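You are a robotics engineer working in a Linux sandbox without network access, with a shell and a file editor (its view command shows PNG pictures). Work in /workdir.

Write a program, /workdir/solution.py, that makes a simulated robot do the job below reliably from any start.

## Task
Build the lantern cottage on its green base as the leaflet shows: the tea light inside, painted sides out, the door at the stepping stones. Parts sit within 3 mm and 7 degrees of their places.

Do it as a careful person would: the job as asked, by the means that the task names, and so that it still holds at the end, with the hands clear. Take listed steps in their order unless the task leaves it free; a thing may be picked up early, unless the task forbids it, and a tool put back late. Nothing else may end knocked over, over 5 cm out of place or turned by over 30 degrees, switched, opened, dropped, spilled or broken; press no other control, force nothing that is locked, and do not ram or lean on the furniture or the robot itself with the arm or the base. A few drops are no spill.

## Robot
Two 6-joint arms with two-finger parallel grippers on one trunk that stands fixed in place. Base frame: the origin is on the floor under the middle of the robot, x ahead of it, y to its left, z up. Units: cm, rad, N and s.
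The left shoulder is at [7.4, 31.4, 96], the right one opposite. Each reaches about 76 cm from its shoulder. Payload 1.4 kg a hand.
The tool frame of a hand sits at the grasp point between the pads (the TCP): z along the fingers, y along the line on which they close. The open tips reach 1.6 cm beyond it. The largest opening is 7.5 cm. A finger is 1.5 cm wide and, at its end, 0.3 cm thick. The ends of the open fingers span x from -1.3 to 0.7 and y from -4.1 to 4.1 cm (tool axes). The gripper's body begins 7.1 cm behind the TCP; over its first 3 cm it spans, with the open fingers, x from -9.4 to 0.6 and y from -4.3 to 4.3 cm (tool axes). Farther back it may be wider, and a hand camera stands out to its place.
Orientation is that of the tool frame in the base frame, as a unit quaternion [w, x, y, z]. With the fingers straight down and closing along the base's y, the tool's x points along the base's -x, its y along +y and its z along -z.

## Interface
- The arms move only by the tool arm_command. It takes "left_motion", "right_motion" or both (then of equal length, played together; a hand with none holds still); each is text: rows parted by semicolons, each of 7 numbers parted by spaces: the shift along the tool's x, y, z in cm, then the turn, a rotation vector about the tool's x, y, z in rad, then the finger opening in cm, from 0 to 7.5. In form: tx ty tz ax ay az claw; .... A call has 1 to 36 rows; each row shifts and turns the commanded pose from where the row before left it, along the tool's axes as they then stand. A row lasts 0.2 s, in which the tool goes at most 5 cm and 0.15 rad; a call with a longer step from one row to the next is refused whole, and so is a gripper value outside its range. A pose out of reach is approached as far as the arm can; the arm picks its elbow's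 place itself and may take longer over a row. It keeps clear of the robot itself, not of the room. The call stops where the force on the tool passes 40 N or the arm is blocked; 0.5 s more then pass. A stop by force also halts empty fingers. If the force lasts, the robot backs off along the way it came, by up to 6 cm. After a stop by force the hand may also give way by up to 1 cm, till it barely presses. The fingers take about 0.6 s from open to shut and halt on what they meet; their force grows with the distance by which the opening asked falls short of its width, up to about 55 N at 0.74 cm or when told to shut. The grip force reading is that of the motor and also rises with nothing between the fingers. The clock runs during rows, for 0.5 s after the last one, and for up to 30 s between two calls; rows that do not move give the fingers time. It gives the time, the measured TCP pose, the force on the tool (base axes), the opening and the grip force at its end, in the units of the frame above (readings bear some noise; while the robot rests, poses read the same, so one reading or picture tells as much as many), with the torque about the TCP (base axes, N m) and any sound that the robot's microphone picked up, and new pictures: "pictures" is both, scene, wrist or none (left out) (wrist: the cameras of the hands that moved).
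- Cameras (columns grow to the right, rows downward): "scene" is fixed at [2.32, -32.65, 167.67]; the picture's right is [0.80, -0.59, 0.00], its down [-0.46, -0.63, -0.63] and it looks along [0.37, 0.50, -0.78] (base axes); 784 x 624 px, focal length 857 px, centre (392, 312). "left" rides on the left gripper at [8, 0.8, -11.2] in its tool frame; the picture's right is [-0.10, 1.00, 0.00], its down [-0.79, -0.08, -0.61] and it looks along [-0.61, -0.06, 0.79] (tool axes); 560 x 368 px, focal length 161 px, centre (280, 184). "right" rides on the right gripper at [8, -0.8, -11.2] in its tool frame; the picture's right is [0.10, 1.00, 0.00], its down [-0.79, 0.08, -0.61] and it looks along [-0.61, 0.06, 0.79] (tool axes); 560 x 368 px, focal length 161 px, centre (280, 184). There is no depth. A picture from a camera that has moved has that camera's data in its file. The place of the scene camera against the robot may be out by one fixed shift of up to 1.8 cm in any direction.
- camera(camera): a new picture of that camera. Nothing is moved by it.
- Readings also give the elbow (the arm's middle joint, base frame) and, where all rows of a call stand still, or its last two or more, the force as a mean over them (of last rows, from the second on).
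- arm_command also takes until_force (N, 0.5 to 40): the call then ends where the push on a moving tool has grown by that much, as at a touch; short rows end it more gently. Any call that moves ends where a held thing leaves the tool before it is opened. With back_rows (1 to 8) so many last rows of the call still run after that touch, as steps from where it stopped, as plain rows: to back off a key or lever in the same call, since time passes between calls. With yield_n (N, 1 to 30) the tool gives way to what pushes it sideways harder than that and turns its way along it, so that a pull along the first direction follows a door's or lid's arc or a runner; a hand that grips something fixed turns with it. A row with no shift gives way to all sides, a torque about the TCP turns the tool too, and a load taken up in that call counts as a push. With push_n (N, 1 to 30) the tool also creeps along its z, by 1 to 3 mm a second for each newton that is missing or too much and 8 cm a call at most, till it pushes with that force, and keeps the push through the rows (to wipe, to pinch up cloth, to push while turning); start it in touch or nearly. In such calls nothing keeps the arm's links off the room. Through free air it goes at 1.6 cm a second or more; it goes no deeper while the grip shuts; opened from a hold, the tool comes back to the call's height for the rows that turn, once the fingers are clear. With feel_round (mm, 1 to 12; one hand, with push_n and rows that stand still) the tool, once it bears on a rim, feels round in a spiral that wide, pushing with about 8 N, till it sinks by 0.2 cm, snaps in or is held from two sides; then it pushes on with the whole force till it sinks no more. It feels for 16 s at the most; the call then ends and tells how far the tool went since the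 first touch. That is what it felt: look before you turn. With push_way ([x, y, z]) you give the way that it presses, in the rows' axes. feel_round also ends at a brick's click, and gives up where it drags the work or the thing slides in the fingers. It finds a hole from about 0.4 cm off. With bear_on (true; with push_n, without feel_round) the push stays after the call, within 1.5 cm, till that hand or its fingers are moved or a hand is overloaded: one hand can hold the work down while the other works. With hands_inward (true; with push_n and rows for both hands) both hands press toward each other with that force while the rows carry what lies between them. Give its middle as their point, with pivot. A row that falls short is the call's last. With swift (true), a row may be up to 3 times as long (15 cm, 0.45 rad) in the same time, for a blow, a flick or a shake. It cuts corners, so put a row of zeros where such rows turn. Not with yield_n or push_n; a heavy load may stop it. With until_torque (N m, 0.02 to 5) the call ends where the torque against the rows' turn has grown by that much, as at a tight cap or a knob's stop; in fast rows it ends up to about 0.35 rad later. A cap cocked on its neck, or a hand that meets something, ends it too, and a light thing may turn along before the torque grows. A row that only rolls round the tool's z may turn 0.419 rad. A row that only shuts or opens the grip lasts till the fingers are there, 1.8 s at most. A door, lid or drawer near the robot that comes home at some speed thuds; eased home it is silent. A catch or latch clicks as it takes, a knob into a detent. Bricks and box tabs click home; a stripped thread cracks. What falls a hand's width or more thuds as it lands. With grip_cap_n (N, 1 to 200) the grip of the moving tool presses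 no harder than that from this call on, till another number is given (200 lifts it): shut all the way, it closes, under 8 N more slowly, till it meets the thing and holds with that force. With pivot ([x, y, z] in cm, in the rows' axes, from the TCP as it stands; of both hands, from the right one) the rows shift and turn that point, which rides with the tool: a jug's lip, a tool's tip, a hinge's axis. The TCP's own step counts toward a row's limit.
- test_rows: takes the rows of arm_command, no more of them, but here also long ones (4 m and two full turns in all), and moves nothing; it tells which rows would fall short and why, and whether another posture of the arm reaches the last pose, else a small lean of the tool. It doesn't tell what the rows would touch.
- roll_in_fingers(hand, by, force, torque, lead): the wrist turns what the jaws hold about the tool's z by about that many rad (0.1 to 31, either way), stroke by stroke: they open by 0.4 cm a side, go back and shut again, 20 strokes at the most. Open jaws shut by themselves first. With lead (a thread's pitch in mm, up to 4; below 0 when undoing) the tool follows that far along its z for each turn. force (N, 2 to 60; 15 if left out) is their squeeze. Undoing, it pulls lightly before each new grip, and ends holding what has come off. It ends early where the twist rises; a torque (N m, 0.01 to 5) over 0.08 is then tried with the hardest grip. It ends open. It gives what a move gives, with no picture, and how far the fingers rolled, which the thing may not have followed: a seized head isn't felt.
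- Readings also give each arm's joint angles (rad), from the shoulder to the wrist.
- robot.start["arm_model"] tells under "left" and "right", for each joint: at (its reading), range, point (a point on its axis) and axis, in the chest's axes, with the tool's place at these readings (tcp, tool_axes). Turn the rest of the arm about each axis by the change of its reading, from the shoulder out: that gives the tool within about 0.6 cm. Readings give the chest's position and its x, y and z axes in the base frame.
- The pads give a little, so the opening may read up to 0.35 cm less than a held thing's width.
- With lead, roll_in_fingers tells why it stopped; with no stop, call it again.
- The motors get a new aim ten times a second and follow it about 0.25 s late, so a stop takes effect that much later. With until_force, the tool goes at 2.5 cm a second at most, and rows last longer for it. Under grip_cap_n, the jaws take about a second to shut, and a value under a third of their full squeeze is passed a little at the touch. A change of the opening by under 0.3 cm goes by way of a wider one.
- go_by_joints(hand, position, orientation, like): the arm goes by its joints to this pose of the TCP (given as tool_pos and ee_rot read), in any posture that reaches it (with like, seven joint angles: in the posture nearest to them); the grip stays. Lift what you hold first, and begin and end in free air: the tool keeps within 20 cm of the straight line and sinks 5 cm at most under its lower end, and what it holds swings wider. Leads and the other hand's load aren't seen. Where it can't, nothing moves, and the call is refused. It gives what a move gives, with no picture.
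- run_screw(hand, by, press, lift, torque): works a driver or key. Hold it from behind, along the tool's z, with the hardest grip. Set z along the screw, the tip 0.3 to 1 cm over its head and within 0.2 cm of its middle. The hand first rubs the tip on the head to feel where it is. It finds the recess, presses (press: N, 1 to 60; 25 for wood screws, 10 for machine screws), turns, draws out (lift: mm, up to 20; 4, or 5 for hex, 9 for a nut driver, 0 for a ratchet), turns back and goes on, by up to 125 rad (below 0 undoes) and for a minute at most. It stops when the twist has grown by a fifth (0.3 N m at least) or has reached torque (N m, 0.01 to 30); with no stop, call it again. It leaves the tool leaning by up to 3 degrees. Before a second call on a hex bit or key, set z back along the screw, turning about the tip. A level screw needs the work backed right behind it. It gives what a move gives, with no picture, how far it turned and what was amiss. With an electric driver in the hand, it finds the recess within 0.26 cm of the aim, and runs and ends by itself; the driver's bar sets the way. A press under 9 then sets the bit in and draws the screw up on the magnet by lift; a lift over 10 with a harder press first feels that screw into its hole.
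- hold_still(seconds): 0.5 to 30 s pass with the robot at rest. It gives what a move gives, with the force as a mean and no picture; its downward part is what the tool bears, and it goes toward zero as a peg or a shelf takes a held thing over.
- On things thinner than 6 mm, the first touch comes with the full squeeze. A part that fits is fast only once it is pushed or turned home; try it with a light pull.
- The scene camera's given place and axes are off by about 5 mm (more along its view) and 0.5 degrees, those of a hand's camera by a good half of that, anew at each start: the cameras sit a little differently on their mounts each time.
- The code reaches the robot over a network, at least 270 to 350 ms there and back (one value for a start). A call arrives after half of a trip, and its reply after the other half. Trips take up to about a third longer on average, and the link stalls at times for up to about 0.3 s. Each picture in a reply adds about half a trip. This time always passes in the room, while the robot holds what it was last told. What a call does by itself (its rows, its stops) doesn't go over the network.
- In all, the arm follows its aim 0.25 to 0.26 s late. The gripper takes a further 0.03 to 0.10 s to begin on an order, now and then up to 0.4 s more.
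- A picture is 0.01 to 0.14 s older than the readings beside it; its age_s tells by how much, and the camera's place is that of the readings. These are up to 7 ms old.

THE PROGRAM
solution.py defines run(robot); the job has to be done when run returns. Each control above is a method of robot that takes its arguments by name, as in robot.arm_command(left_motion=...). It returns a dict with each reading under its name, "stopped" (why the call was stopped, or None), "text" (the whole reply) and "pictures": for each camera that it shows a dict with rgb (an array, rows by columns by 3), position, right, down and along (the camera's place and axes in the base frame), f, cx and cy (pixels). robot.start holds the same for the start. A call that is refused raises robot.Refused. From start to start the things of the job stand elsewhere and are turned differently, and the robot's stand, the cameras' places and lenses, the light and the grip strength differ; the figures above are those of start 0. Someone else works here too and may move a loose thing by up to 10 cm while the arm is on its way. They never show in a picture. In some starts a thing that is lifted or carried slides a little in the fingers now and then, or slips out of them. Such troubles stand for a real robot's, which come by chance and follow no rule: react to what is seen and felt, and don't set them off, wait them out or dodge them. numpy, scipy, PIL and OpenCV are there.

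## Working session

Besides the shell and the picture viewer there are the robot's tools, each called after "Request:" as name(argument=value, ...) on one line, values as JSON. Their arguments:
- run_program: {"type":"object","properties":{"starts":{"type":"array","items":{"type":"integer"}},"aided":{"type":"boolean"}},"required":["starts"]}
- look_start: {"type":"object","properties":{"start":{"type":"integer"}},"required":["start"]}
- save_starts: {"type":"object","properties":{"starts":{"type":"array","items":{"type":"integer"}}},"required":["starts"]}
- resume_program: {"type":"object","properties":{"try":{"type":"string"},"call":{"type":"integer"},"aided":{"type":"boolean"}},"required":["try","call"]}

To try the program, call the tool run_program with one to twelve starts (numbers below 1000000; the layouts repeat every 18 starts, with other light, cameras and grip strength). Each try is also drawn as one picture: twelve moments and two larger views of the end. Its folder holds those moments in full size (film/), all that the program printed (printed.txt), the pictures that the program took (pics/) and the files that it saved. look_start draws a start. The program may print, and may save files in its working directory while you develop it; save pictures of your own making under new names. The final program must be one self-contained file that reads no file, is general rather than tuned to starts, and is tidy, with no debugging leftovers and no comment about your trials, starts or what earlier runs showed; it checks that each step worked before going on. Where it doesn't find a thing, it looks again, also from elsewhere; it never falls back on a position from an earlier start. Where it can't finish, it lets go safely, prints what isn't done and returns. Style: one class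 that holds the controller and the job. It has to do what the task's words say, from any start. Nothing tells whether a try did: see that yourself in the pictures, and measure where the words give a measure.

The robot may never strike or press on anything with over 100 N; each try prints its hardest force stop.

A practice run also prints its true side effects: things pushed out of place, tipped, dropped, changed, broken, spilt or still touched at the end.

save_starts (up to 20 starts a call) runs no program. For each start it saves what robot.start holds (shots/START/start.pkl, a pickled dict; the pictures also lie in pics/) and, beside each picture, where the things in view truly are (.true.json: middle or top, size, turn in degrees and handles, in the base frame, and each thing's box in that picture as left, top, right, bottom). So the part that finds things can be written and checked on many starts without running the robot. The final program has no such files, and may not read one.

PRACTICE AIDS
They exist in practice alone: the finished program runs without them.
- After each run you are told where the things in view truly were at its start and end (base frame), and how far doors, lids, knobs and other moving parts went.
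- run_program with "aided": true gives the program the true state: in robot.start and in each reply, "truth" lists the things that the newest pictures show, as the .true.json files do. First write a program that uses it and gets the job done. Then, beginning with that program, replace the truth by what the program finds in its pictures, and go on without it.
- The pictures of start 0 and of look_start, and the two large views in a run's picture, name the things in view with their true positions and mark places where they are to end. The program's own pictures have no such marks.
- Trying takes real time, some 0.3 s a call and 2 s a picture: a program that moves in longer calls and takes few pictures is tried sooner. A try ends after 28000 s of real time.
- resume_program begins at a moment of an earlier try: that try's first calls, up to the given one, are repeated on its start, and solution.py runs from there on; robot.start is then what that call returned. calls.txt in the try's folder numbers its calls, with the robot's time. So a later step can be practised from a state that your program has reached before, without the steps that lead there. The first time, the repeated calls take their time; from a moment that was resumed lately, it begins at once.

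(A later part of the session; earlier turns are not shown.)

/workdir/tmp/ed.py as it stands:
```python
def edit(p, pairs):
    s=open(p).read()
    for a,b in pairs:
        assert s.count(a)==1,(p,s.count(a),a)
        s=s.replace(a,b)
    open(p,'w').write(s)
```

Request:
run_program(starts=[109,117,135,136,145,148,150,153,154,155,163,158], aided=true)

```text
start 109: the program ran to its end; ended at 989 s after 516 calls; force stops 0; side effects: none; picture: runs/027_start109/film.png
truly, at the start (base frame, cm): cottage base middle [54.1, 2.1, 76.1], turned -102.0 degrees; door gable middle [55.2, 22.0, 80.0], turned -111.0 degrees; cottage wall middle [48.7, 24.5, 77.7], turned -111.0 degrees; window gable middle [61.8, -19.2, 80.0], turned -97.0 degrees; cottage wall middle [54.8, -18.3, 77.7], turned -97.0 degrees; cottage roof middle [50.2, 44.4, 78.5], turned -68.0 degrees; chimney middle [40.2, -0.8, 75.4], turned -42.0 degrees; electric tea light middle [44.0, -17.3, 75.8], turned -74.0 degrees; slotted stand middle [52.0, 23.3, 74.8], turned -111.0 degrees; slotted stand middle [58.3, -18.7, 74.8], turned -97.0 degrees; door lever middle [13.9, 57.2, 102.1], turned to -0.0 degrees (shut 0.0, open 40.0)
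truly, at the end (base frame, cm): cottage base middle [54.1, 2.1, 76.1], turned -102.0 degrees; door gable middle [51.3, 4.7, 80.5], turned -102.0 degrees; window gable middle [60.0, 2.8, 80.5], turned 78.0 degrees; cottage wall middle [54.9, 0.1, 78.2], turned -12.0 degrees; cottage roof middle [55.6, 3.8, 84.3], turned -102.0 degrees; chimney middle [59.1, 2.9, 89.0], turned -101.0 degrees; door lever middle [13.9, 57.2, 102.1], turned to -0.0 degrees (shut 0.0, open 40.0); slotted stand middle [51.6, 23.4, 74.8], turned -111.0 degrees; slotted stand middle [58.0, -18.7, 74.8], turned -98.0 degrees
truly, parts that move: door lever turns from 0 (shut) to 40 (open) degrees: -0 at the start, -0 to -0 on the way, -0 at the end
The cottage is built. ! the tea light is not where it was. the door gable slid down as it was lifted. | TL A:ooo B:ooo C:ooo ok | WG T ~ ok | SW ok | FW T ~ ok | DG ~ ok | R ok | C a:ooo b:ooo c:ooo ok wall 1748 cpu 157

start 117: the program ran to its end; ended at 1027 s after 594 calls; force stops 0; side effects: none; picture: runs/027_start117/film.png
truly, at the start (base frame, cm): cottage base middle [53.0, 2.0, 76.1], turned -87.0 degrees; door gable middle [62.2, 26.3, 80.0], turned -71.0 degrees; cottage wall middle [55.6, 24.0, 77.7], turned -71.0 degrees; window gable middle [55.8, -17.0, 80.0], turned -79.0 degrees; cottage wall middle [48.9, -18.3, 77.7], turned -79.0 degrees; cottage roof middle [43.0, 28.6, 78.5], turned 164.0 degrees; chimney middle [36.5, -7.5, 75.4], turned 118.0 degrees; electric tea light middle [64.2, -29.7, 75.8], turned -64.0 degrees; slotted stand middle [52.3, -17.6, 74.8], turned -79.0 degrees; slotted stand middle [58.9, 25.2, 74.8], turned -71.0 degrees
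truly, at the end (base frame, cm): cottage base middle [53.1, 1.9, 76.1], turned -87.0 degrees; door gable middle [49.8, 3.7, 80.5], turned -87.0 degrees; cottage wall middle [54.5, 0.2, 78.2], turned 3.0 degrees; window gable middle [58.6, 4.1, 80.5], turned 93.0 degrees; cottage roof middle [54.3, 3.9, 84.3], turned -87.0 degrees; chimney middle [58.0, 4.1, 89.0], turned 93.0 degrees; door lever middle [13.9, 57.2, 102.1], turned to -0.0 degrees (shut 0.0, open 40.0); slotted stand middle [52.5, -17.6, 74.8], turned -80.0 degrees; slotted stand middle [58.2, 25.0, 74.8], turned -71.0 degrees
truly, parts that move: door lever turns from 0 (shut) to 40 (open) degrees: -0 at the start, -0 to -0 on the way, -0 at the end
The cottage is built. TL A:oox B:ooo C:ooo ok | WG T ok UNSEATED ok | SW ~ ok | FW ok | DG ~ ok | ! the roof slipped out of the fingers. | R high high high T ok | C a:xho b:ooo c:ooo high ok wall 2030 cpu 197

start 135: the program ran to its end; ended at 886 s after 468 calls; force stops 0; side effects: none; picture: runs/027_start135/film.png
truly, at the start (base frame, cm): cottage base middle [53.0, 2.0, 76.1], turned -87.0 degrees; door gable middle [62.2, 26.3, 80.0], turned -71.0 degrees; cottage wall middle [55.6, 24.0, 77.7], turned -71.0 degrees; window gable middle [55.8, -17.0, 80.0], turned -79.0 degrees; cottage wall middle [48.9, -18.3, 77.7], turned -79.0 degrees; cottage roof middle [43.0, 28.6, 78.5], turned 164.0 degrees; chimney middle [36.5, -7.5, 75.4], turned 118.0 degrees; electric tea light middle [64.2, -29.7, 75.8], turned -64.0 degrees; slotted stand middle [52.3, -17.6, 74.8], turned -79.0 degrees; slotted stand middle [58.9, 25.2, 74.8], turned -71.0 degrees
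truly, at the end (base frame, cm): cottage base middle [53.1, 2.0, 76.1], turned -87.0 degrees; door gable middle [49.8, 3.8, 80.5], turned -87.0 degrees; cottage wall middle [54.4, 0.3, 78.2], turned 3.0 degrees; window gable middle [58.6, 4.2, 80.5], turned 93.0 degrees; cottage roof middle [54.0, 3.9, 84.3], turned -87.0 degrees; chimney middle [57.6, 4.1, 89.1], turned -178.0 degrees; door lever middle [13.9, 57.2, 102.1], turned to -0.0 degrees (shut 0.0, open 40.0); slotted stand middle [52.2, -17.7, 74.8], turned -79.0 degrees; slotted stand middle [58.3, 25.0, 74.8], turned -70.0 degrees
truly, parts that move: door lever turns from 0 (shut) to 40 (open) degrees: -0 at the start, -0 to -0 on the way, -0 at the end
The cottage is built. TL A:ooo B:ooo C:ooo ok | WG T ok | SW ok | FW ok | DG ok | R ok | C a:ooo b:ooo c:ooo ok wall 1653 cpu 153

start 136: the program ran to its end; ended at 898 s after 476 calls; force stops 0; side effects: none; picture: runs/027_start136/film.png
truly, at the start (base frame, cm): cottage base middle [45.4, 2.5, 76.1], turned 100.0 degrees; door gable middle [55.3, 21.4, 80.0], turned -83.0 degrees; cottage wall middle [48.3, 20.6, 77.7], turned -83.0 degrees; window gable middle [53.7, -20.4, 80.0], turned -84.0 degrees; cottage wall middle [46.7, -21.1, 77.7], turned -84.0 degrees; cottage roof middle [41.9, 37.8, 78.5], turned -62.0 degrees; chimney middle [57.5, -10.0, 75.4], turned 174.0 degrees; electric tea light middle [37.2, -19.4, 75.8], turned 150.0 degrees; slotted stand middle [50.2, -20.7, 74.8], turned -84.0 degrees; slotted stand middle [51.8, 21.0, 74.8], turned -83.0 degrees
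truly, at the end (base frame, cm): cottage base middle [45.4, 2.4, 76.1], turned 100.0 degrees; door gable middle [48.9, 1.0, 80.5], turned 100.0 degrees; window gable middle [40.3, -0.4, 80.5], turned -80.0 degrees; cottage wall middle [45.2, -3.5, 78.2], turned 10.0 degrees; cottage roof middle [44.7, 0.3, 84.3], turned 100.0 degrees; chimney middle [41.2, -0.4, 89.0], turned -169.0 degrees; slotted stand middle [50.1, -20.7, 74.8], turned -84.0 degrees; slotted stand middle [51.5, 21.0, 74.8], turned -83.0 degrees
truly, parts that move: door lever turns from 0 (shut) to 40 (open) degrees: -0 at the start, -0 to -0 on the way, -0 at the end
The cottage is built. TL A:ooo B:ooo C:ooo ok | WG ok | SW ok | FW ok | DG T ok | ! the roof is not where it was. | R T ok | C a:ooo b:ooo c:ooo ok wall 1776 cpu 163

start 145: the program ran to its end; ended at 1088 s after 587 calls; force stops 0; side effects: none; picture: runs/027_start145/film.png
truly, at the start (base frame, cm): cottage base middle [54.1, 2.1, 76.1], turned -102.0 degrees; door gable middle [55.2, 22.0, 80.0], turned -111.0 degrees; cottage wall middle [48.7, 24.5, 77.7], turned -111.0 degrees; window gable middle [61.8, -19.2, 80.0], turned -97.0 degrees; cottage wall middle [54.8, -18.3, 77.7], turned -97.0 degrees; cottage roof middle [50.2, 44.4, 78.5], turned -68.0 degrees; chimney middle [40.2, -0.8, 75.4], turned -42.0 degrees; electric tea light middle [44.0, -17.3, 75.8], turned -74.0 degrees; slotted stand middle [52.0, 23.3, 74.8], turned -111.0 degrees; slotted stand middle [58.3, -18.7, 74.8], turned -97.0 degrees
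truly, at the end (base frame, cm): cottage base middle [54.1, 2.1, 76.1], turned -102.0 degrees; door gable middle [51.4, 4.7, 80.5], turned -102.0 degrees; window gable middle [60.0, 2.8, 80.5], turned 78.0 degrees; cottage wall middle [54.8, 0.1, 78.2], turned -12.0 degrees; cottage roof middle [55.6, 3.7, 84.3], turned -102.0 degrees; chimney middle [59.2, 2.9, 89.1], turned -104.0 degrees; door lever middle [13.9, 57.2, 102.1], turned to -0.0 degrees (shut 0.0, open 40.0); slotted stand middle [51.9, 23.3, 74.8], turned -111.0 degrees; slotted stand middle [58.0, -18.7, 74.8], turned -98.0 degrees
truly, parts that move: door lever turns from 0 (shut) to 40 (open) degrees: -0 at the start, -0 to -0 on the way, -0 at the end
The cottage is built. TL A:ooo B:ooo C:ooo ok | WG T ok | SW ok | FW T x x ok | DG ok | R ok | C a:hoh b:ooh c:ooo high high high T ok wall 1941 cpu 177

start 148: the program ran to its end; ended at 998 s after 539 calls; force stops 0; side effects: none; picture: runs/027_start148/film.png
truly, at the start (base frame, cm): cottage base middle [53.7, 8.5, 76.1], turned -86.0 degrees; door gable middle [56.7, 25.1, 80.0], turned -90.0 degrees; cottage wall middle [49.7, 25.0, 77.7], turned -90.0 degrees; window gable middle [54.0, -14.9, 80.0], turned -127.0 degrees; cottage wall middle [48.4, -10.7, 77.7], turned -127.0 degrees; cottage roof middle [62.0, 41.9, 78.5], turned -174.0 degrees; chimney middle [62.5, -23.9, 75.4], turned 97.0 degrees; electric tea light middle [52.3, -30.8, 75.8], turned 31.0 degrees; door lever middle [13.9, 62.2, 102.1], turned to -0.0 degrees (shut 0.0, open 40.0); slotted stand middle [53.2, 25.0, 74.8], turned -90.0 degrees; door middle [-15.0, 62.2, 99.9], turned to 0.0 degrees (shut 0.0, open 100.0)
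truly, at the end (base frame, cm): cottage base middle [53.7, 8.5, 76.1], turned -86.0 degrees; door gable middle [50.3, 10.2, 80.5], turned -86.0 degrees; cottage wall middle [55.0, 6.8, 78.2], turned 4.0 degrees; window gable middle [59.1, 10.9, 80.5], turned 94.0 degrees; cottage roof middle [54.8, 10.5, 84.3], turned -86.0 degrees; chimney middle [58.4, 10.8, 89.1], turned 5.0 degrees; door lever middle [13.9, 62.2, 102.1], turned to -0.0 degrees (shut 0.0, open 40.0); slotted stand middle [52.9, 25.1, 74.8], turned -90.0 degrees; slotted stand middle [51.1, -12.8, 74.8], turned -127.0 degrees
truly, parts that move: door lever turns from 0 (shut) to 40 (open) degrees: -0 at the start, -0 to -0 on the way, -0 at the end; door turns from 0 (shut) to 100 (open) degrees: 0 at the start, 0 to 0 on the way, 0 at the end
The cottage is built. C a:ooh b:ooo c:ooo high ~ high high T ok | ! the tea light is not where it was. | TL A:ooo B:ooo C:ooo ok | WG ~ T ok | SW ok | FW ~ ok | DG ok | R ok wall 1882 cpu 177

start 150: the program ran to its end; ended at 894 s after 503 calls; force stops 0; side effects: none; picture: runs/027_start150/film.png
truly, at the start (base frame, cm): cottage base middle [55.7, 7.6, 76.1], turned -8.0 degrees; door gable middle [57.3, 26.4, 80.0], turned -86.0 degrees; cottage wall middle [50.3, 26.0, 77.7], turned -86.0 degrees; window gable middle [59.1, -10.9, 80.0], turned -87.0 degrees; cottage wall middle [52.1, -11.2, 77.7], turned -87.0 degrees; cottage roof middle [45.9, 45.7, 78.5], turned -146.0 degrees; chimney middle [54.6, -21.8, 75.4], turned -105.0 degrees; electric tea light middle [38.7, -8.5, 75.8], turned 24.0 degrees; door lever middle [13.9, 62.2, 102.1], turned to -0.0 degrees (shut 0.0, open 40.0); slotted stand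 middle [55.6, -11.1, 74.8], turned -87.0 degrees; slotted stand middle [53.8, 26.2, 74.8], turned -86.0 degrees; door middle [-15.0, 62.2, 99.9], turned to 0.0 degrees (shut 0.0, open 100.0)
truly, at the end (base frame, cm): cottage base middle [55.7, 7.5, 76.1], turned -8.0 degrees; door gable middle [53.3, 4.7, 80.5], turned -8.0 degrees; window gable middle [54.6, 13.4, 80.5], turned 172.0 degrees; cottage wall middle [50.1, 9.7, 78.2], turned -98.0 degrees; cottage roof middle [53.9, 8.9, 84.3], turned -8.0 degrees; chimney middle [54.4, 12.4, 89.0], turned 171.0 degrees; door lever middle [13.9, 62.2, 102.1], turned to -0.0 degrees (shut 0.0, open 40.0); slotted stand middle [53.6, 26.2, 74.8], turned -86.0 degrees
truly, parts that move: door lever turns from 0 (shut) to 40 (open) degrees: -0 at the start, -0 to -0 on the way, -0 at the end; door turns from 0 (shut) to 100 (open) degrees: 0 at the start, 0 to 0 on the way, 0 at the end
The cottage is built. C a:ooo b:ooo c:ooo ok | TL A:ooo B:ooo C:ooo x ok | WG ok | FW ok | SW ~ ok | DG ok | ! the roof slipped out of the fingers. | R ok wall 1736 cpu 167

start 153: the program ran to its end; ended at 1312 s after 730 calls; force stops 0; side effects: none; picture: runs/027_start153/film.png
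truly, at the start (base frame, cm): cottage base middle [53.0, 2.0, 76.1], turned -87.0 degrees; door gable middle [62.2, 26.3, 80.0], turned -71.0 degrees; cottage wall middle [55.6, 24.0, 77.7], turned -71.0 degrees; window gable middle [55.8, -17.0, 80.0], turned -79.0 degrees; cottage wall middle [48.9, -18.3, 77.7], turned -79.0 degrees; cottage roof middle [43.0, 28.6, 78.5], turned 164.0 degrees; chimney middle [36.5, -7.5, 75.4], turned 118.0 degrees; electric tea light middle [64.2, -29.7, 75.8], turned -64.0 degrees; slotted stand middle [52.3, -17.6, 74.8], turned -79.0 degrees; slotted stand middle [58.9, 25.2, 74.8], turned -71.0 degrees
truly, at the end (base frame, cm): cottage base middle [53.1, 1.9, 76.1], turned -88.0 degrees; door gable middle [49.8, 3.7, 80.5], turned -88.0 degrees; cottage wall middle [54.4, 0.2, 78.2], turned 2.0 degrees; window gable middle [58.7, 4.1, 80.5], turned 92.0 degrees; cottage roof middle [54.3, 3.9, 84.3], turned -88.0 degrees; chimney middle [57.9, 4.1, 89.1], turned 93.0 degrees; door lever middle [13.9, 57.2, 102.1], turned to -0.0 degrees (shut 0.0, open 40.0); slotted stand middle [52.0, -17.7, 74.8], turned -79.0 degrees; slotted stand middle [58.3, 25.0, 74.8], turned -71.0 degrees
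truly, parts that move: door lever turns from 0 (shut) to 40 (open) degrees: -0 at the start, -0 to -0 on the way, -0 at the end
The cottage is built. ! the tea light is not where it was. the window gable slid down as it was lifted. aim aim | TL A:hhh B:ooo C:ooo ok | WG ~ T ok TURN ok TURN ok | SW ~ high x ~ ok | FW T ~ ~ ~ x ~ ~ T ok | DG ok | R ok | C a:ohh b:hoh c:ohh high high high T ok wall 2492 cpu 262

start 154: the program ran to its end; ended at 922 s after 495 calls; force stops 0; side effects: none; picture: runs/027_start154/film.png
truly, at the start (base frame, cm): cottage base middle [45.4, 2.5, 76.1], turned 100.0 degrees; door gable middle [55.3, 21.4, 80.0], turned -83.0 degrees; cottage wall middle [48.3, 20.6, 77.7], turned -83.0 degrees; window gable middle [53.7, -20.4, 80.0], turned -84.0 degrees; cottage wall middle [46.7, -21.1, 77.7], turned -84.0 degrees; cottage roof middle [41.9, 37.8, 78.5], turned -62.0 degrees; chimney middle [57.5, -10.0, 75.4], turned 174.0 degrees; electric tea light middle [37.2, -19.4, 75.8], turned 150.0 degrees; door lever middle [8.9, 57.2, 102.1], turned to -0.0 degrees (shut 0.0, open 40.0); slotted stand middle [50.2, -20.7, 74.8], turned -84.0 degrees; slotted stand middle [51.8, 21.0, 74.8], turned -83.0 degrees
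truly, at the end (base frame, cm): cottage base middle [45.4, 2.4, 76.1], turned 100.0 degrees; door gable middle [48.9, 1.0, 80.5], turned 100.0 degrees; window gable middle [40.3, -0.5, 80.5], turned -80.0 degrees; cottage wall middle [45.3, -3.5, 78.2], turned 10.0 degrees; cottage roof middle [44.8, 0.3, 84.3], turned 100.0 degrees; chimney middle [41.2, -0.4, 89.0], turned -167.0 degrees; door lever middle [8.9, 57.2, 102.1], turned to -0.0 degrees (shut 0.0, open 40.0); slotted stand middle [50.1, -20.8, 74.8], turned -84.0 degrees; slotted stand middle [51.6, 21.0, 74.8], turned -83.0 degrees
truly, parts that move: door lever turns from 0 (shut) to 40 (open) degrees: -0 at the start, -0 to -0 on the way, -0 at the end
The cottage is built. TL A:ooo B:ooo C:ooo high ok | WG ~ ok | FW ok | SW ~ ok | DG ~ T ok | R T ~ ok | C a:ooo b:ooo c:ooo ok wall 1683 cpu 157

start 155: the program ran to its end; ended at 845 s after 457 calls; force stops 0; side effects: none; picture: runs/027_start155/film.png
truly, at the start (base frame, cm): cottage base middle [48.2, 17.7, 76.1], turned -85.0 degrees; door gable middle [53.5, 34.9, 80.0], turned -102.0 degrees; cottage wall middle [46.7, 36.4, 77.7], turned -102.0 degrees; window gable middle [52.9, -3.1, 80.0], turned -106.0 degrees; cottage wall middle [46.2, -1.2, 77.7], turned -106.0 degrees; cottage roof middle [32.6, 37.1, 78.5], turned -15.0 degrees; chimney middle [36.4, 2.1, 75.4], turned -142.0 degrees; electric tea light middle [27.5, 22.4, 75.8], turned -146.0 degrees; slotted stand middle [50.1, 35.6, 74.8], turned -102.0 degrees; slotted stand middle [49.5, -2.2, 74.8], turned -106.0 degrees; leaflet middle [70.4, 20.7, 87.3], turned -94.0 degrees
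truly, at the end (base frame, cm): cottage base middle [48.2, 17.7, 76.1], turned -85.0 degrees; door gable middle [44.9, 19.3, 80.5], turned -85.0 degrees; window gable middle [53.7, 20.1, 80.5], turned 95.0 degrees; cottage wall middle [49.7, 16.0, 78.2], turned 5.0 degrees; cottage roof middle [49.2, 19.7, 84.3], turned -85.0 degrees; chimney middle [52.8, 19.9, 89.0], turned -84.0 degrees; slotted stand middle [50.0, 35.7, 74.8], turned -102.0 degrees
truly, parts that move: door lever turns from 0 (shut) to 40 (open) degrees: -0 at the start, -0 to -0 on the way, -0 at the end
The cottage is built. TL A:ooo B:ooo C:ooo ok | WG ~ T ok | SW ok | FW ok | DG ok | R ok | C a:ooo b:ooo c:ooo ok wall 1577 cpu 152

start 163: the program ran to its end; ended at 1017 s after 567 calls; force stops 0; side effects: none; picture: runs/027_start163/film.png
truly, at the start (base frame, cm): cottage base middle [54.1, 2.1, 76.1], turned -102.0 degrees; door gable middle [55.2, 22.0, 80.0], turned -111.0 degrees; cottage wall middle [48.7, 24.5, 77.7], turned -111.0 degrees; window gable middle [61.8, -19.2, 80.0], turned -97.0 degrees; cottage wall middle [54.8, -18.3, 77.7], turned -97.0 degrees; cottage roof middle [50.2, 44.4, 78.5], turned -68.0 degrees; chimney middle [40.2, -0.8, 75.4], turned -42.0 degrees; electric tea light middle [44.0, -17.3, 75.8], turned -74.0 degrees; slotted stand middle [52.0, 23.3, 74.8], turned -111.0 degrees; slotted stand middle [58.3, -18.7, 74.8], turned -97.0 degrees
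truly, at the end (base frame, cm): cottage base middle [54.1, 2.1, 76.1], turned -102.0 degrees; door gable middle [51.3, 4.7, 80.5], turned -102.0 degrees; window gable middle [60.0, 2.8, 80.5], turned 78.0 degrees; cottage wall middle [54.8, 0.1, 78.2], turned -12.0 degrees; cottage roof middle [55.6, 3.8, 84.3], turned -102.0 degrees; chimney middle [59.2, 2.9, 89.1], turned -101.0 degrees; slotted stand middle [51.7, 23.4, 74.8], turned -111.0 degrees; slotted stand middle [57.9, -18.7, 74.8], turned -97.0 degrees
truly, parts that move: door lever turns from 0 (shut) to 40 (open) degrees: -0 at the start, -0 to -0 on the way, -0 at the end
The cottage is built. TL A:ohh B:ooo C:ooo x ok | WG T ok | SW ok | FW x ok | DG ok | R ok | C a:hhh b:hho c:ooo high high high T ok wall 1855 cpu 172

start 158: the program ran to its end; ended at 1092 s after 591 calls; force stops 0; side effects: none; picture: runs/027_start158/film.png
truly, at the start (base frame, cm): cottage base middle [48.6, 9.4, 76.1], turned 176.0 degrees; door gable middle [53.5, 28.4, 80.0], turned -113.0 degrees; cottage wall middle [47.1, 31.1, 77.7], turned -113.0 degrees; window gable middle [55.9, -10.6, 80.0], turned -110.0 degrees; cottage wall middle [49.3, -8.3, 77.7], turned -110.0 degrees; cottage roof middle [59.0, 48.4, 78.5], turned -69.0 degrees; chimney middle [35.5, -8.8, 75.4], turned 39.0 degrees; electric tea light middle [43.9, -24.6, 75.8], turned 18.0 degrees; door lever middle [13.9, 62.2, 102.1], turned to -0.0 degrees (shut 0.0, open 40.0); slotted stand middle [52.6, -9.4, 74.8], turned -110.0 degrees; slotted stand middle [50.3, 29.8, 74.8], turned -113.0 degrees; door middle [-15.0, 62.2, 99.9], turned to 0.0 degrees (shut 0.0, open 100.0)
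truly, at the end (base frame, cm): cottage base middle [48.7, 9.4, 76.1], turned 176.0 degrees; door gable middle [51.0, 12.5, 80.5], turned 176.0 degrees; cottage wall middle [46.8, 8.4, 78.2], turned -94.0 degrees; window gable middle [50.4, 3.7, 80.5], turned -4.0 degrees; cottage roof middle [50.7, 8.2, 84.3], turned 176.0 degrees; chimney middle [50.5, 4.7, 89.0], turned 87.0 degrees; door lever middle [13.9, 62.2, 102.1], turned to -0.0 degrees (shut 0.0, open 40.0); slotted stand middle [50.1, 29.8, 74.8], turned -113.0 degrees; slotted stand middle [52.4, -9.4, 74.8], turned -110.0 degrees
truly, parts that move: door lever turns from 0 (shut) to 40 (open) degrees: -0 at the start, -0 to -0 on the way, -0 at the end; door turns from 0 (shut) to 100 (open) degrees: 0 at the start, 0 to 0 on the way, 0 at the end
The cottage is built. TL A:ohh B:hoo C:hoo high high high T ok | WG T high ok | SW ok | FW T ok | DG ok | R ok | ! the chimney is not to be seen. | C a:ooo b:oxo c:hoo high ok wall 2003 cpu 189
```

```bash
cd /workdir && cat build.sh && grep -n "LIGHT_ROWS\|CHIMNEY_ROWS" -r src dev | head -20 && wc -l src/*
```

```text
#!/bin/bash
cd /workdir; cat src/a_core.py src/b_vision.py src/c_job.py ${1:+src/x_dev.py src/$1.py} > solution.py
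src/c_job.py:124:    way = way_in(shift(0, 3.59, 7.79) @ turn("z", yaw * DEG), CHIMNEY_ROWS, (0.66 * x, 0.66 * y), (9, 9, 0))
src/c_job.py:138:LIGHT_ROWS = [(-1.2, 0, 4), (-1.0, 0, 1.9), (-0.7, 0, 1.2), (-0.45, 0, 0.45), (0.55, 0, 0.3)]
src/c_job.py:139:CHIMNEY_ROWS = [(0.7, 0.7, 4), (0.6, 0.6, 2.2), (0.4, 0.4, 1.5), (0.25, 0.25, 0.85), (-0.35, -0.35, 0.65)]
src/c_job.py:183:        ways=[way_in(shift(z=FLOOR) @ turn("z", yaw * DEG), LIGHT_ROWS, (1.9, 0), (10, 0, 0))
src/e11.py:3:def light_way(i, rows, tilt): return way_in(shift(z=FLOOR) @ turn("z", 30 * i * DEG), LIGHT_ROWS[:3] + rows, (1.9, 0), (tilt, 0, 0))
src/e11.py:6:    return way_in(shift(0, 3.59, 7.79) @ turn("z", yaw * DEG), CHIMNEY_ROWS[:3] + rows, (0.66 * x, 0.66 * y), (tilt, tilt, 0))
src/e11.py:8:    'tea light': (light_way, 'TL', {'A': (LIGHT_ROWS[3:], 10), 'B': ([(-0.45, 0, 0.25), (0.5, 0, 0.1)], 10), 'C': ([(-0.55, 0, 0.2), (0.5, 0, 0.1)], 14)}),
src/e11.py:9:    'chimney': (peg_way, 'C', {'a': (CHIMNEY_ROWS[3:], 9), 'b': (CHIMNEY_ROWS[3:] + [(-0.3, -0.3, 0.35)], 9), 'c': ([(0.25, 0.25, 0.7), (-0.3, -0.3, 0.5), (-0.25, -0.25, 0.2)], 9)}),
src/e8.py:2:VAR = {k: [way_in(shift(z=FLOOR) @ turn("z", yaw * DEG), LIGHT_ROWS, (1.9, 0), (k, 0, 0)) for yaw in range(0, 360, 30)] for k in (10, 17, 24)}
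   329 src/a_core.py
   406 src/b_vision.py
  1008 src/c_job.py
    26 src/e10.py
    26 src/e11.py
    78 src/e2.py
    98 src/e3.py
    13 src/e4.py
     2 src/e5.py
     3 src/e6.py
    18 src/e7.py
    14 src/e8.py
    39 src/e9.py
   150 src/x_dev.py
  2210 total
```

```bash
cd /workdir && python3 - <<'EOF'
exec(open('/workdir/tmp/ed.py').read())
edit('src/c_job.py',[("LIGHT_ROWS = [(-1.2, 0, 4), (-1.0, 0, 1.9), (-0.7, 0, 1.2), (-0.45, 0, 0.45), (0.55, 0, 0.3)]","LIGHT_ROWS = [(-1.2, 0, 4), (-1.0, 0, 1.9), (-0.7, 0, 1.2), (-0.45, 0, 0.25), (0.5, 0, 0.1)]"),
("CHIMNEY_ROWS = [(0.7, 0.7, 4), (0.6, 0.6, 2.2), (0.4, 0.4, 1.5), (0.25, 0.25, 0.85), (-0.35, -0.35, 0.65)]","CHIMNEY_ROWS = [(0.7, 0.7, 4), (0.6, 0.6, 2.2), (0.4, 0.4, 1.5), (0.25, 0.25, 0.7), (-0.3, -0.3, 0.5),\n                (-0.25, -0.25, 0.2)]")])
EOF
./build.sh; awk 'length>120' solution.py; python3 -c "import solution"; wc solution.py; cat src/a_core.py
```

```text
 1744 11327 91401 solution.py
"""Builds the lantern cottage with two soft arms.

Every thing of the kit has a small solid model. The models are fitted to the edges in the
cameras' pictures, which tells both where the things are and how far each hand truly lies from
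its reading. A part is led to its seat with one corner first, pressed against the sides that guide
it, righted, and looked at again before the next one is fetched.

Units are cm and rad; a pose is a 4 x 4 matrix, and most functions also take stacks of them.
"""
from itertools import permutations, product
from types import SimpleNamespace as Record

import cv2
import numpy as np
from scipy.linalg import block_diag
from scipy.sparse.csgraph import dijkstra
from scipy.spatial.transform import Rotation

DEG = np.pi / 180
TABLE = 74.0  # the height of its top
SIDE = {"left": 1, "right": -1}
OTHER = {"left": "right", "right": "left"}
OPEN = 7.5
UP = np.array([0.0, 0.0, 1.0])


# ---------------------------------------------------------------- poses

def shift(x=0.0, y=0.0, z=0.0):
    place = np.stack(np.broadcast_arrays(x, y, z), -1)
    pose = np.tile(np.eye(4), place.shape[:-1] + (1, 1))
    pose[..., :3, 3] = place
    return pose


def turn(axis, angle):
    i, j = {"x": (1, 2), "y": (2, 0), "z": (0, 1)}[axis]
    pose = np.tile(np.eye(4), np.shape(angle) + (1, 1))
    pose[..., i, i] = pose[..., j, j] = np.cos(angle)
    pose[..., j, i] = np.sin(angle)
    pose[..., i, j] = -np.sin(angle)
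    return pose


def inverse(pose):
    back = pose.copy()
    back[..., :3, :3] = np.swapaxes(pose[..., :3, :3], -1, -2)
    back[..., :3, 3:] = -back[..., :3, :3] @ pose[..., :3, 3:]
    return back


def carry(pose, points):
    """Points given in a pose's axes, in the axes that the pose is given in."""
    return points @ np.swapaxes(pose[..., :3, :3], -1, -2) + pose[..., None, :3, 3]


def step(six):
    """The pose of a shift followed by a rotation vector."""
    pose = shift(six[..., 0], six[..., 1], six[..., 2])
    pose[..., :3, :3] = Rotation.from_rotvec(six[..., 3:]).as_matrix()
    return pose


def between(first, second):
    """The step from one pose to another, in the first one's axes."""
    pose = inverse(first) @ second
    return np.concatenate([pose[..., :3, 3], Rotation.from_matrix(pose[..., :3, :3]).as_rotvec()], -1)


def nudge(pose, six):
    """The pose shifted and turned on the spot, in the base's axes."""
    moved = step(six) @ pose
    moved[..., :3, 3] = pose[..., :3, 3] + six[..., :3]
    return moved


def offset(first, second):
    """The nudge that takes one pose to another."""
    spin = Rotation.from_matrix(second[..., :3, :3] @ np.swapaxes(first[..., :3, :3], -1, -2))
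    return np.concatenate([second[..., :3, 3] - first[..., :3, 3], spin.as_rotvec()], -1)


def about(point, pose):
    """The pose's turn made about a point in place of the origin."""
    return shift(*point) @ pose @ inverse(shift(*point))


def spread(*six):
    """A covariance from three deviations in cm and three in degrees."""
    return np.diag(np.square(np.r_[six[:3], np.multiply(six[3:], DEG)]))


def size(vectors):
    return np.linalg.norm(vectors, axis=-1)


# ---------------------------------------------------------------- the arm

DOWN = np.diag([-1.0, 1.0, -1.0, 1.0])
UPPER_ARM, FOREARM, ELBOW_KINK = 26.4, np.hypot(24.5, 6.0), np.arctan2(6.0, 24.5)
JOINT_LOW = np.array([-1.6, -1.2, 0.24, -1.536, -1.536, -2.059])
JOINT_HIGH = np.array([1.6, 1.9, 2.7, 1.536, 1.536, 2.059])
JOINT_FRICTION = np.array([0.17, 0.35, 0.3, 0.3, 0.25, 0.22]) * DEG  # how far a joint trails its command


def pointing(x, y, z, yaw=0.0, tilt=0.0):
    """A tool pose with the fingers down, tilted away from the hand's camera."""
    return shift(x, y, z) @ turn("z", yaw) @ turn("y", -tilt) @ DOWN


def links(hand, joints):
    """The frames of the elbow, the wrist's two bends and the tool."""
    q = np.moveaxis(joints, -1, 0)
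    elbow = shift(6, 30 * SIDE[hand], 96) @ turn("z", q[0]) @ shift(2) @ turn("y", q[1]) @ shift(z=UPPER_ARM)
    pitch = elbow @ turn("y", q[2] - np.pi / 2) @ shift(24.5, 0, 6) @ turn("y", q[3] - np.pi / 2)
    swing = pitch @ shift(z=-7.4) @ turn("x", q[4])
    return elbow, pitch, swing, swing @ turn("z", q[5]) @ shift(-4.4, 0, -16.63) @ DOWN


def solve(hand, pose):
    """The joints for a tool pose, and about how many cm it lies inside the arm's limits."""
    x, y, z, place = (pose[..., :3, i] for i in range(4))
    wrist = place - 4.4 * x - 16.63 * z - (6, 30 * SIDE[hand], 96)
    heading = np.arctan2(wrist[..., 1], wrist[..., 0])
    c, s = np.cos(heading), np.sin(heading)
    swing = np.arcsin(np.clip(c * z[..., 1] - s * z[..., 0], -1, 1))
    pitch = np.arctan2(-z[..., 2], c * z[..., 0] + s * z[..., 1])
    out = size(wrist[..., :2]) - 2 - 7.4 * np.cos(pitch)
    up = wrist[..., 2] + 7.4 * np.sin(pitch)
    span = np.hypot(out, up)
    bend = np.arccos(np.clip((span**2 - UPPER_ARM**2 - FOREARM**2) / (2 * UPPER_ARM * FOREARM), -1, 1))
    lift = np.arctan2(out, up) - np.arctan2(FOREARM * np.sin(bend), UPPER_ARM + FOREARM * np.cos(bend))
    ahead = np.stack([c * np.sin(pitch), s * np.sin(pitch), np.cos(pitch)], -1)
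    roll = np.arctan2(-(ahead * y).sum(-1), -(ahead * x).sum(-1))
    elbow = bend + ELBOW_KINK
    joints = np.stack([heading, lift, elbow, pitch - lift - elbow + np.pi / 2, swing, roll], -1)
    free = np.minimum(joints - JOINT_LOW, JOINT_HIGH - joints).min(-1)
    return joints, np.minimum(UPPER_ARM + FOREARM - span, 25 * free)


def read_pose(reply, hand):
    w, *xyz = reply[hand + "_ee_rot"]
    pose = shift(*reply[hand + "_tool_pos"])
    pose[:3, :3] = Rotation.from_quat([*xyz, w]).as_matrix()
    return pose


def camera_pose(picture):
    u, _, v = np.linalg.svd(np.c_[picture["right"], picture["down"], picture["along"]])
    pose = shift(*picture["position"])
    pose[:3, :3] = u @ v
    return pose


# ---------------------------------------------------------------- solid models

COLOURS = {
    "table": (100, 88, 128), "green": (92, 138, 94), "groove": (45, 75, 48), "bush": (42, 100, 70),
    "white": (185, 183, 182), "roof": (140, 68, 62), "ridge": (110, 55, 52), "pink": (160, 95, 118),
    "yellow": (150, 118, 45), "blue": (75, 105, 140), "wood": (125, 90, 55), "slot": (45, 32, 22),
    "grey": (120, 120, 140), "hole": (35, 33, 42), "flame": (190, 125, 45), "door": (115, 38, 30),
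    "sill": (75, 42, 28), "dark": (38, 38, 40), "paper": (160, 155, 150), "any": (110, 110, 110),
}
PAINT = {name: i for i, name in enumerate(COLOURS)}
HULL_WAYS = np.array([way for way in product((-1.0, 0.0, 1.0), repeat=3) if 0 < np.abs(way).sum() < 3])
HULL_WAYS /= size(HULL_WAYS)[:, None]


def loft(rings, paint, caps=None, cuts=(), drawn=True):
    """A convex solid through rings of points, less the solids in cuts."""
    rings = np.array(rings, float)
    count, n = rings.shape[:2]
    points = rings.reshape(-1, 3)
    middle = points.mean(0)
    faces = [[i * n + j, i * n + (j + 1) % n, (i + 1) * n + (j + 1) % n, (i + 1) * n + j]
             for i in range(count - 1) for j in range(n)]
    paints = [paint] * len(faces) + list(caps or (paint, paint))
    faces += [list(range(n)), list(range((count - 1) * n, count * n))]
    normals, meeting = [], {}
    for index, face in enumerate(faces):
        corners = points[face]
        normal = np.cross(corners, np.roll(corners, -1, 0)).sum(0)
        normals.append(normal / size(normal) * np.sign(normal @ (corners.mean(0) - middle)))
        for ends in zip(face, face[1:] + face[:1]):
            meeting.setdefault(tuple(sorted(ends)), []).append(index)
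    normals = np.array(normals)
    return Record(points=points, normals=normals, cuts=list(cuts), drawn=drawn,
                  levels=np.array([(points[face] @ normal).max() for face, normal in zip(faces, normals)]),
                  paints=np.array([PAINT[name] for name in paints]),
                  edges=points[np.array(list(meeting))], flanks=normals[np.array(list(meeting.values()))],
                  middle=middle, radius=size(points - middle).max())


def upright(outline, low, high, paint, **more):
    """A prism on an outline in x and y."""
    return loft([[(x, y, z) for x, y in outline] for z in (low, high)], paint, **more)


def facing(outline, front, back, paint, **more):
    """A prism on an outline in x and z."""
    return loft([[(x, y, z) for x, z in outline] for y in (front, back)], paint, **more)


def box(width, height, x=0.0, y=0.0):
    return [(x + i * width / 2, y + j * height / 2) for i, j in ((-1, -1), (1, -1), (1, 1), (-1, 1))]


def ring(radius, x=0.0, y=0.0, n=24):
    return [(x + radius * np.cos(a), y + radius * np.sin(a)) for a in np.arange(n) * 2 * np.pi / n]


def rounded(width, height, radius, x=0.0, y=0.0, n=5):
    return [(cx + radius * np.cos(a), cy + radius * np.sin(a))
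            for k, (cx, cy) in enumerate(box(width - 2 * radius, height - 2 * radius, x, y))
            for a in (k + 2 + np.linspace(0, 1, n)) * np.pi / 2]


def egg(radius, half_height, x, y, z, paint, n):
    return loft([[(u, v, z - half_height * np.cos(a)) for u, v in ring(radius * np.sin(a), x, y, n)]
                 for a in np.linspace(0.25, np.pi - 0.25, 7)], paint)


def model(*solids):
    """A thing's shape: its solids, their edges, and the hulls and points by which gaps are measured."""
    drawn = [part for solid in solids if solid.drawn for part in [solid] + solid.cuts]
    flanks = np.concatenate([part.flanks for part in drawn])
    points = np.concatenate([solid.points for solid in solids])
    middle = (points.min(0) + points.max(0)) / 2
    rims = np.concatenate([solid.edges for solid in solids if solid.radius > 1.7] + [solids[0].edges])
    outline = (rims[:, :1] + np.linspace(0, 1, 9)[:, None] * (rims[:, 1:] - rims[:, :1])).reshape(-1, 3)
    outline = np.concatenate([points, outline])
    return Record(solids=solids, edges=np.concatenate([part.edges for part in drawn]), flanks=flanks,
                  smooth=(flanks[:, 0] * flanks[:, 1]).sum(1) > 0.8, points=points,
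                  middle=middle, radius=size(points - middle).max(),
                  hulls=np.array([(solid.points @ HULL_WAYS.T).max(0) for solid in solids]),
                  outline=outline[np.unique(np.round(outline / 1.1), axis=0, return_index=True)[1]])


# The base's origin is under the middle of the house, with the stepping stones toward its -y.
LAWN, FLOOR = 1.95, 1.17  # the heights of its top and of the bottom of its grooves
GABLE_OUTLINE = [(-4.4, 0), (4.4, 0), (4.4, 6.17), (0, 10.57), (-4.4, 6.17)]


def panel(outline, paint, windows, marks):
    """A wall or gable; its origin is the middle of its foot, with the painted side toward its -y."""
    cuts = [facing(window, -0.59, 0.59, "white") for window in windows]
    return model(facing(outline, -0.59, 0.59, "white", caps=(paint, "white"), cuts=cuts),
                 *[facing(mark, -0.61, -0.57, colour, drawn=colour == "door") for mark, colour in marks])


MODELS = {
    "base": model(
        upright(rounded(17.6, 15.6, 1.97, 1.99, -1.19), 0, LAWN, "green",
                cuts=[upright(box(8.91, 10.12), FLOOR, LAWN, "groove")]),
        upright(box(6.28, 7.46), FLOOR - 0.01, LAWN, "groove", caps=("groove", "green"),
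                cuts=[upright(ring(1.99), FLOOR, LAWN, "groove")]),
        egg(1.47, 1.47, 8.2, -5.99, 2.85, "bush", 16),
        *[upright(rounded(2.12, 0.98, 0.45, x, y, 3), LAWN, LAWN + 0.06, "white")
          for x, y in ((0.02, -5.88), (0.32, -7.09), (-0.18, -8.3))]),
    "wall": panel(box(7.5, 6.08, 0, 3.04), "pink", [box(1.58, 2.02, x, 3.75) for x in (-1.7, 1.7)],
                  [(box(2.2, 0.3, x, 2.49), "sill") for x in (-1.7, 1.7)]),
    "window gable": panel(GABLE_OUTLINE, "blue", [box(2.4, 2.4, 0, 3.96)], [(box(3, 0.3, 0, 2.51), "sill")]),
    "door gable": panel(GABLE_OUTLINE, "yellow", [ring(0.78, 0, 6.95, 12)],
                        [(box(2.1, 0.3, 0, 5.9), "sill"),
                         ([(-1.19, 0.9), (1.19, 0.9)] + ring(1.19, 0, 3.54, 12)[:7], "door")]),
    "stand": model(upright(rounded(11, 11, 0.49, n=4), 0, 1.52, "wood",
                           cuts=[upright(box(9.2, 1.45, 0, y), 0.7, 1.52, "slot") for y in (-3.5, 3.5)])),
    "roof": model(
        *[facing([(s * 5.4, 0.63), (s * 5.4, 1.52), (s * 0.67, 6.22), (0, 6.22), (0, 6)], -5.8, 5.8, "roof")
          for s in (-1, 1)],
        upright(box(1.34, 11.6), 6.22, 7.79, "ridge"),
        upright(box(1.17, 1.17, 0, 3.59), 7.79, 8.89, "white"),
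        *[facing([(s * 5.37, 0), (s * 5.37, 0.62), (0, 6), (0, 5.34)], end * 5.17, end * 5.8, "white")
          for s in (-1, 1) for end in (-1, 1)]),
    "chimney": model(upright(box(2.33, 2.33), 0, 2.78, "grey", cuts=[upright(box(1.32, 1.32), 0, 2.78, "hole")])),
    "tea light": model(upright(ring(1.9), 0, 1.97, "white"), egg(0.4, 0.85, 0, 0, 2.64, "flame", 10)),
    "leaflet": model(loft([[(x, y, z) for y, z in ((-9.69, 0.43), (-9.44, 0.33), (5.6, 26.36), (5.35, 26.46))]
                           for x in (-21, 21)], "paper")),
}

# A finger's cross-sections: height along the tool, back edge, inner face, outer face.
FINGER = np.array([(1.45, -0.55, 0.0, 0.3), (-0.55, -2.3, 0.04, 0.58),
                   (-2.5, -4.05, 0.16, 1.29), (-5.0, -7.0, 0.33, 2.35)])


def hand_model(opening):
    """The gripper in its tool frame; only the fingers are matched in pictures."""
    solids = [upright(box(10.1, 8.6, -4.35), -9.4, -5.9, "dark", drawn=False),
              upright(ring(3, -4.4, 0, 8), -20, -9.4, "dark", drawn=False)]
    for s in (-1, 1):
        rings = [[(x, s * (opening / 2 + y), z) for x, y in ((0.6, inner), (0.6, outer), (back, outer), (back, inner))]
                 for z, back, inner, outer in FINGER]
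        solids += [loft(rings[k:k + 2], "dark") for k in range(3)]
        solids.append(upright(box(10.1, 2.1, -4.35, s * (opening / 2 + 1.45)), -6.8, -4.9, "dark", drawn=False))
    return model(*solids)


def hand_balls(opening):
    """Balls (x, y, z, radius) that fill the gripper and its camera."""
    balls = [(x, y, -7.6, 1.9) for x in (-7.8, -5.6, -3.3, -1.1) for y in (-2.7, -0.9, 0.9, 2.7)]
    balls += [(-4.4, 0, z, 3.5) for z in (-11, -14, -17)] + [(9, 0, -12, 2.6), (5, 0, -13, 1.6), (1.5, 0, -13, 1.6)]
    for z in (1.3, 0.6, -0.3, -1.3, -2.4, -3.6, -5.0):
        back, inner, outer = (np.interp(-z, -FINGER[:, 0], FINGER[:, k]) for k in (1, 2, 3))
        radius = (outer - inner) / 2
        for x in np.linspace(back + radius, 0.6 - radius, 2 + int(-back / 1.4)):
            balls += [(x, s * (opening / 2 + inner + radius), z, radius) for s in (-1, 1)]
    balls += [(x, s * (opening / 2 + 1.45), -5.9, 1.2) for x in np.linspace(-8.3, -0.4, 5) for s in (-1, 1)]
    return np.array(balls)


def arm_balls(hand, joints):
    """The middles and radii of balls on the wrist, its motor and the forearm."""
    elbow, pitch, _, _ = links(hand, joints)
    wrist = carry(pitch, np.array([(0, 0, 0), (0, 0, -7.4), (5.8, 0, -6.8)]))
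    forearm = wrist[..., :1, :] + np.linspace(0.25, 1, 4)[:, None] * (elbow - pitch)[..., None, :3, 3]
    return np.concatenate([wrist, forearm], -2), np.r_[4.2, 4.2, 3.9, [4.5] * 4]


def distance(shape, pose, points, reach):
    """How far points are from a model at least; only those within reach are told exactly."""
    local = (points - pose[:3, 3]) @ pose[:3, :3]
    gap = size(local - shape.middle) - shape.radius
    near = gap < reach
    if shape is MODELS["leaflet"]:
        sheet = shape.solids[0]
        gap[near] = (local[near] @ sheet.normals.T - sheet.levels).max(-1)
    else:
        gap[near] = ((local[near] @ HULL_WAYS.T)[:, None] - shape.hulls).max(-1).min(-1)
    return gap
```

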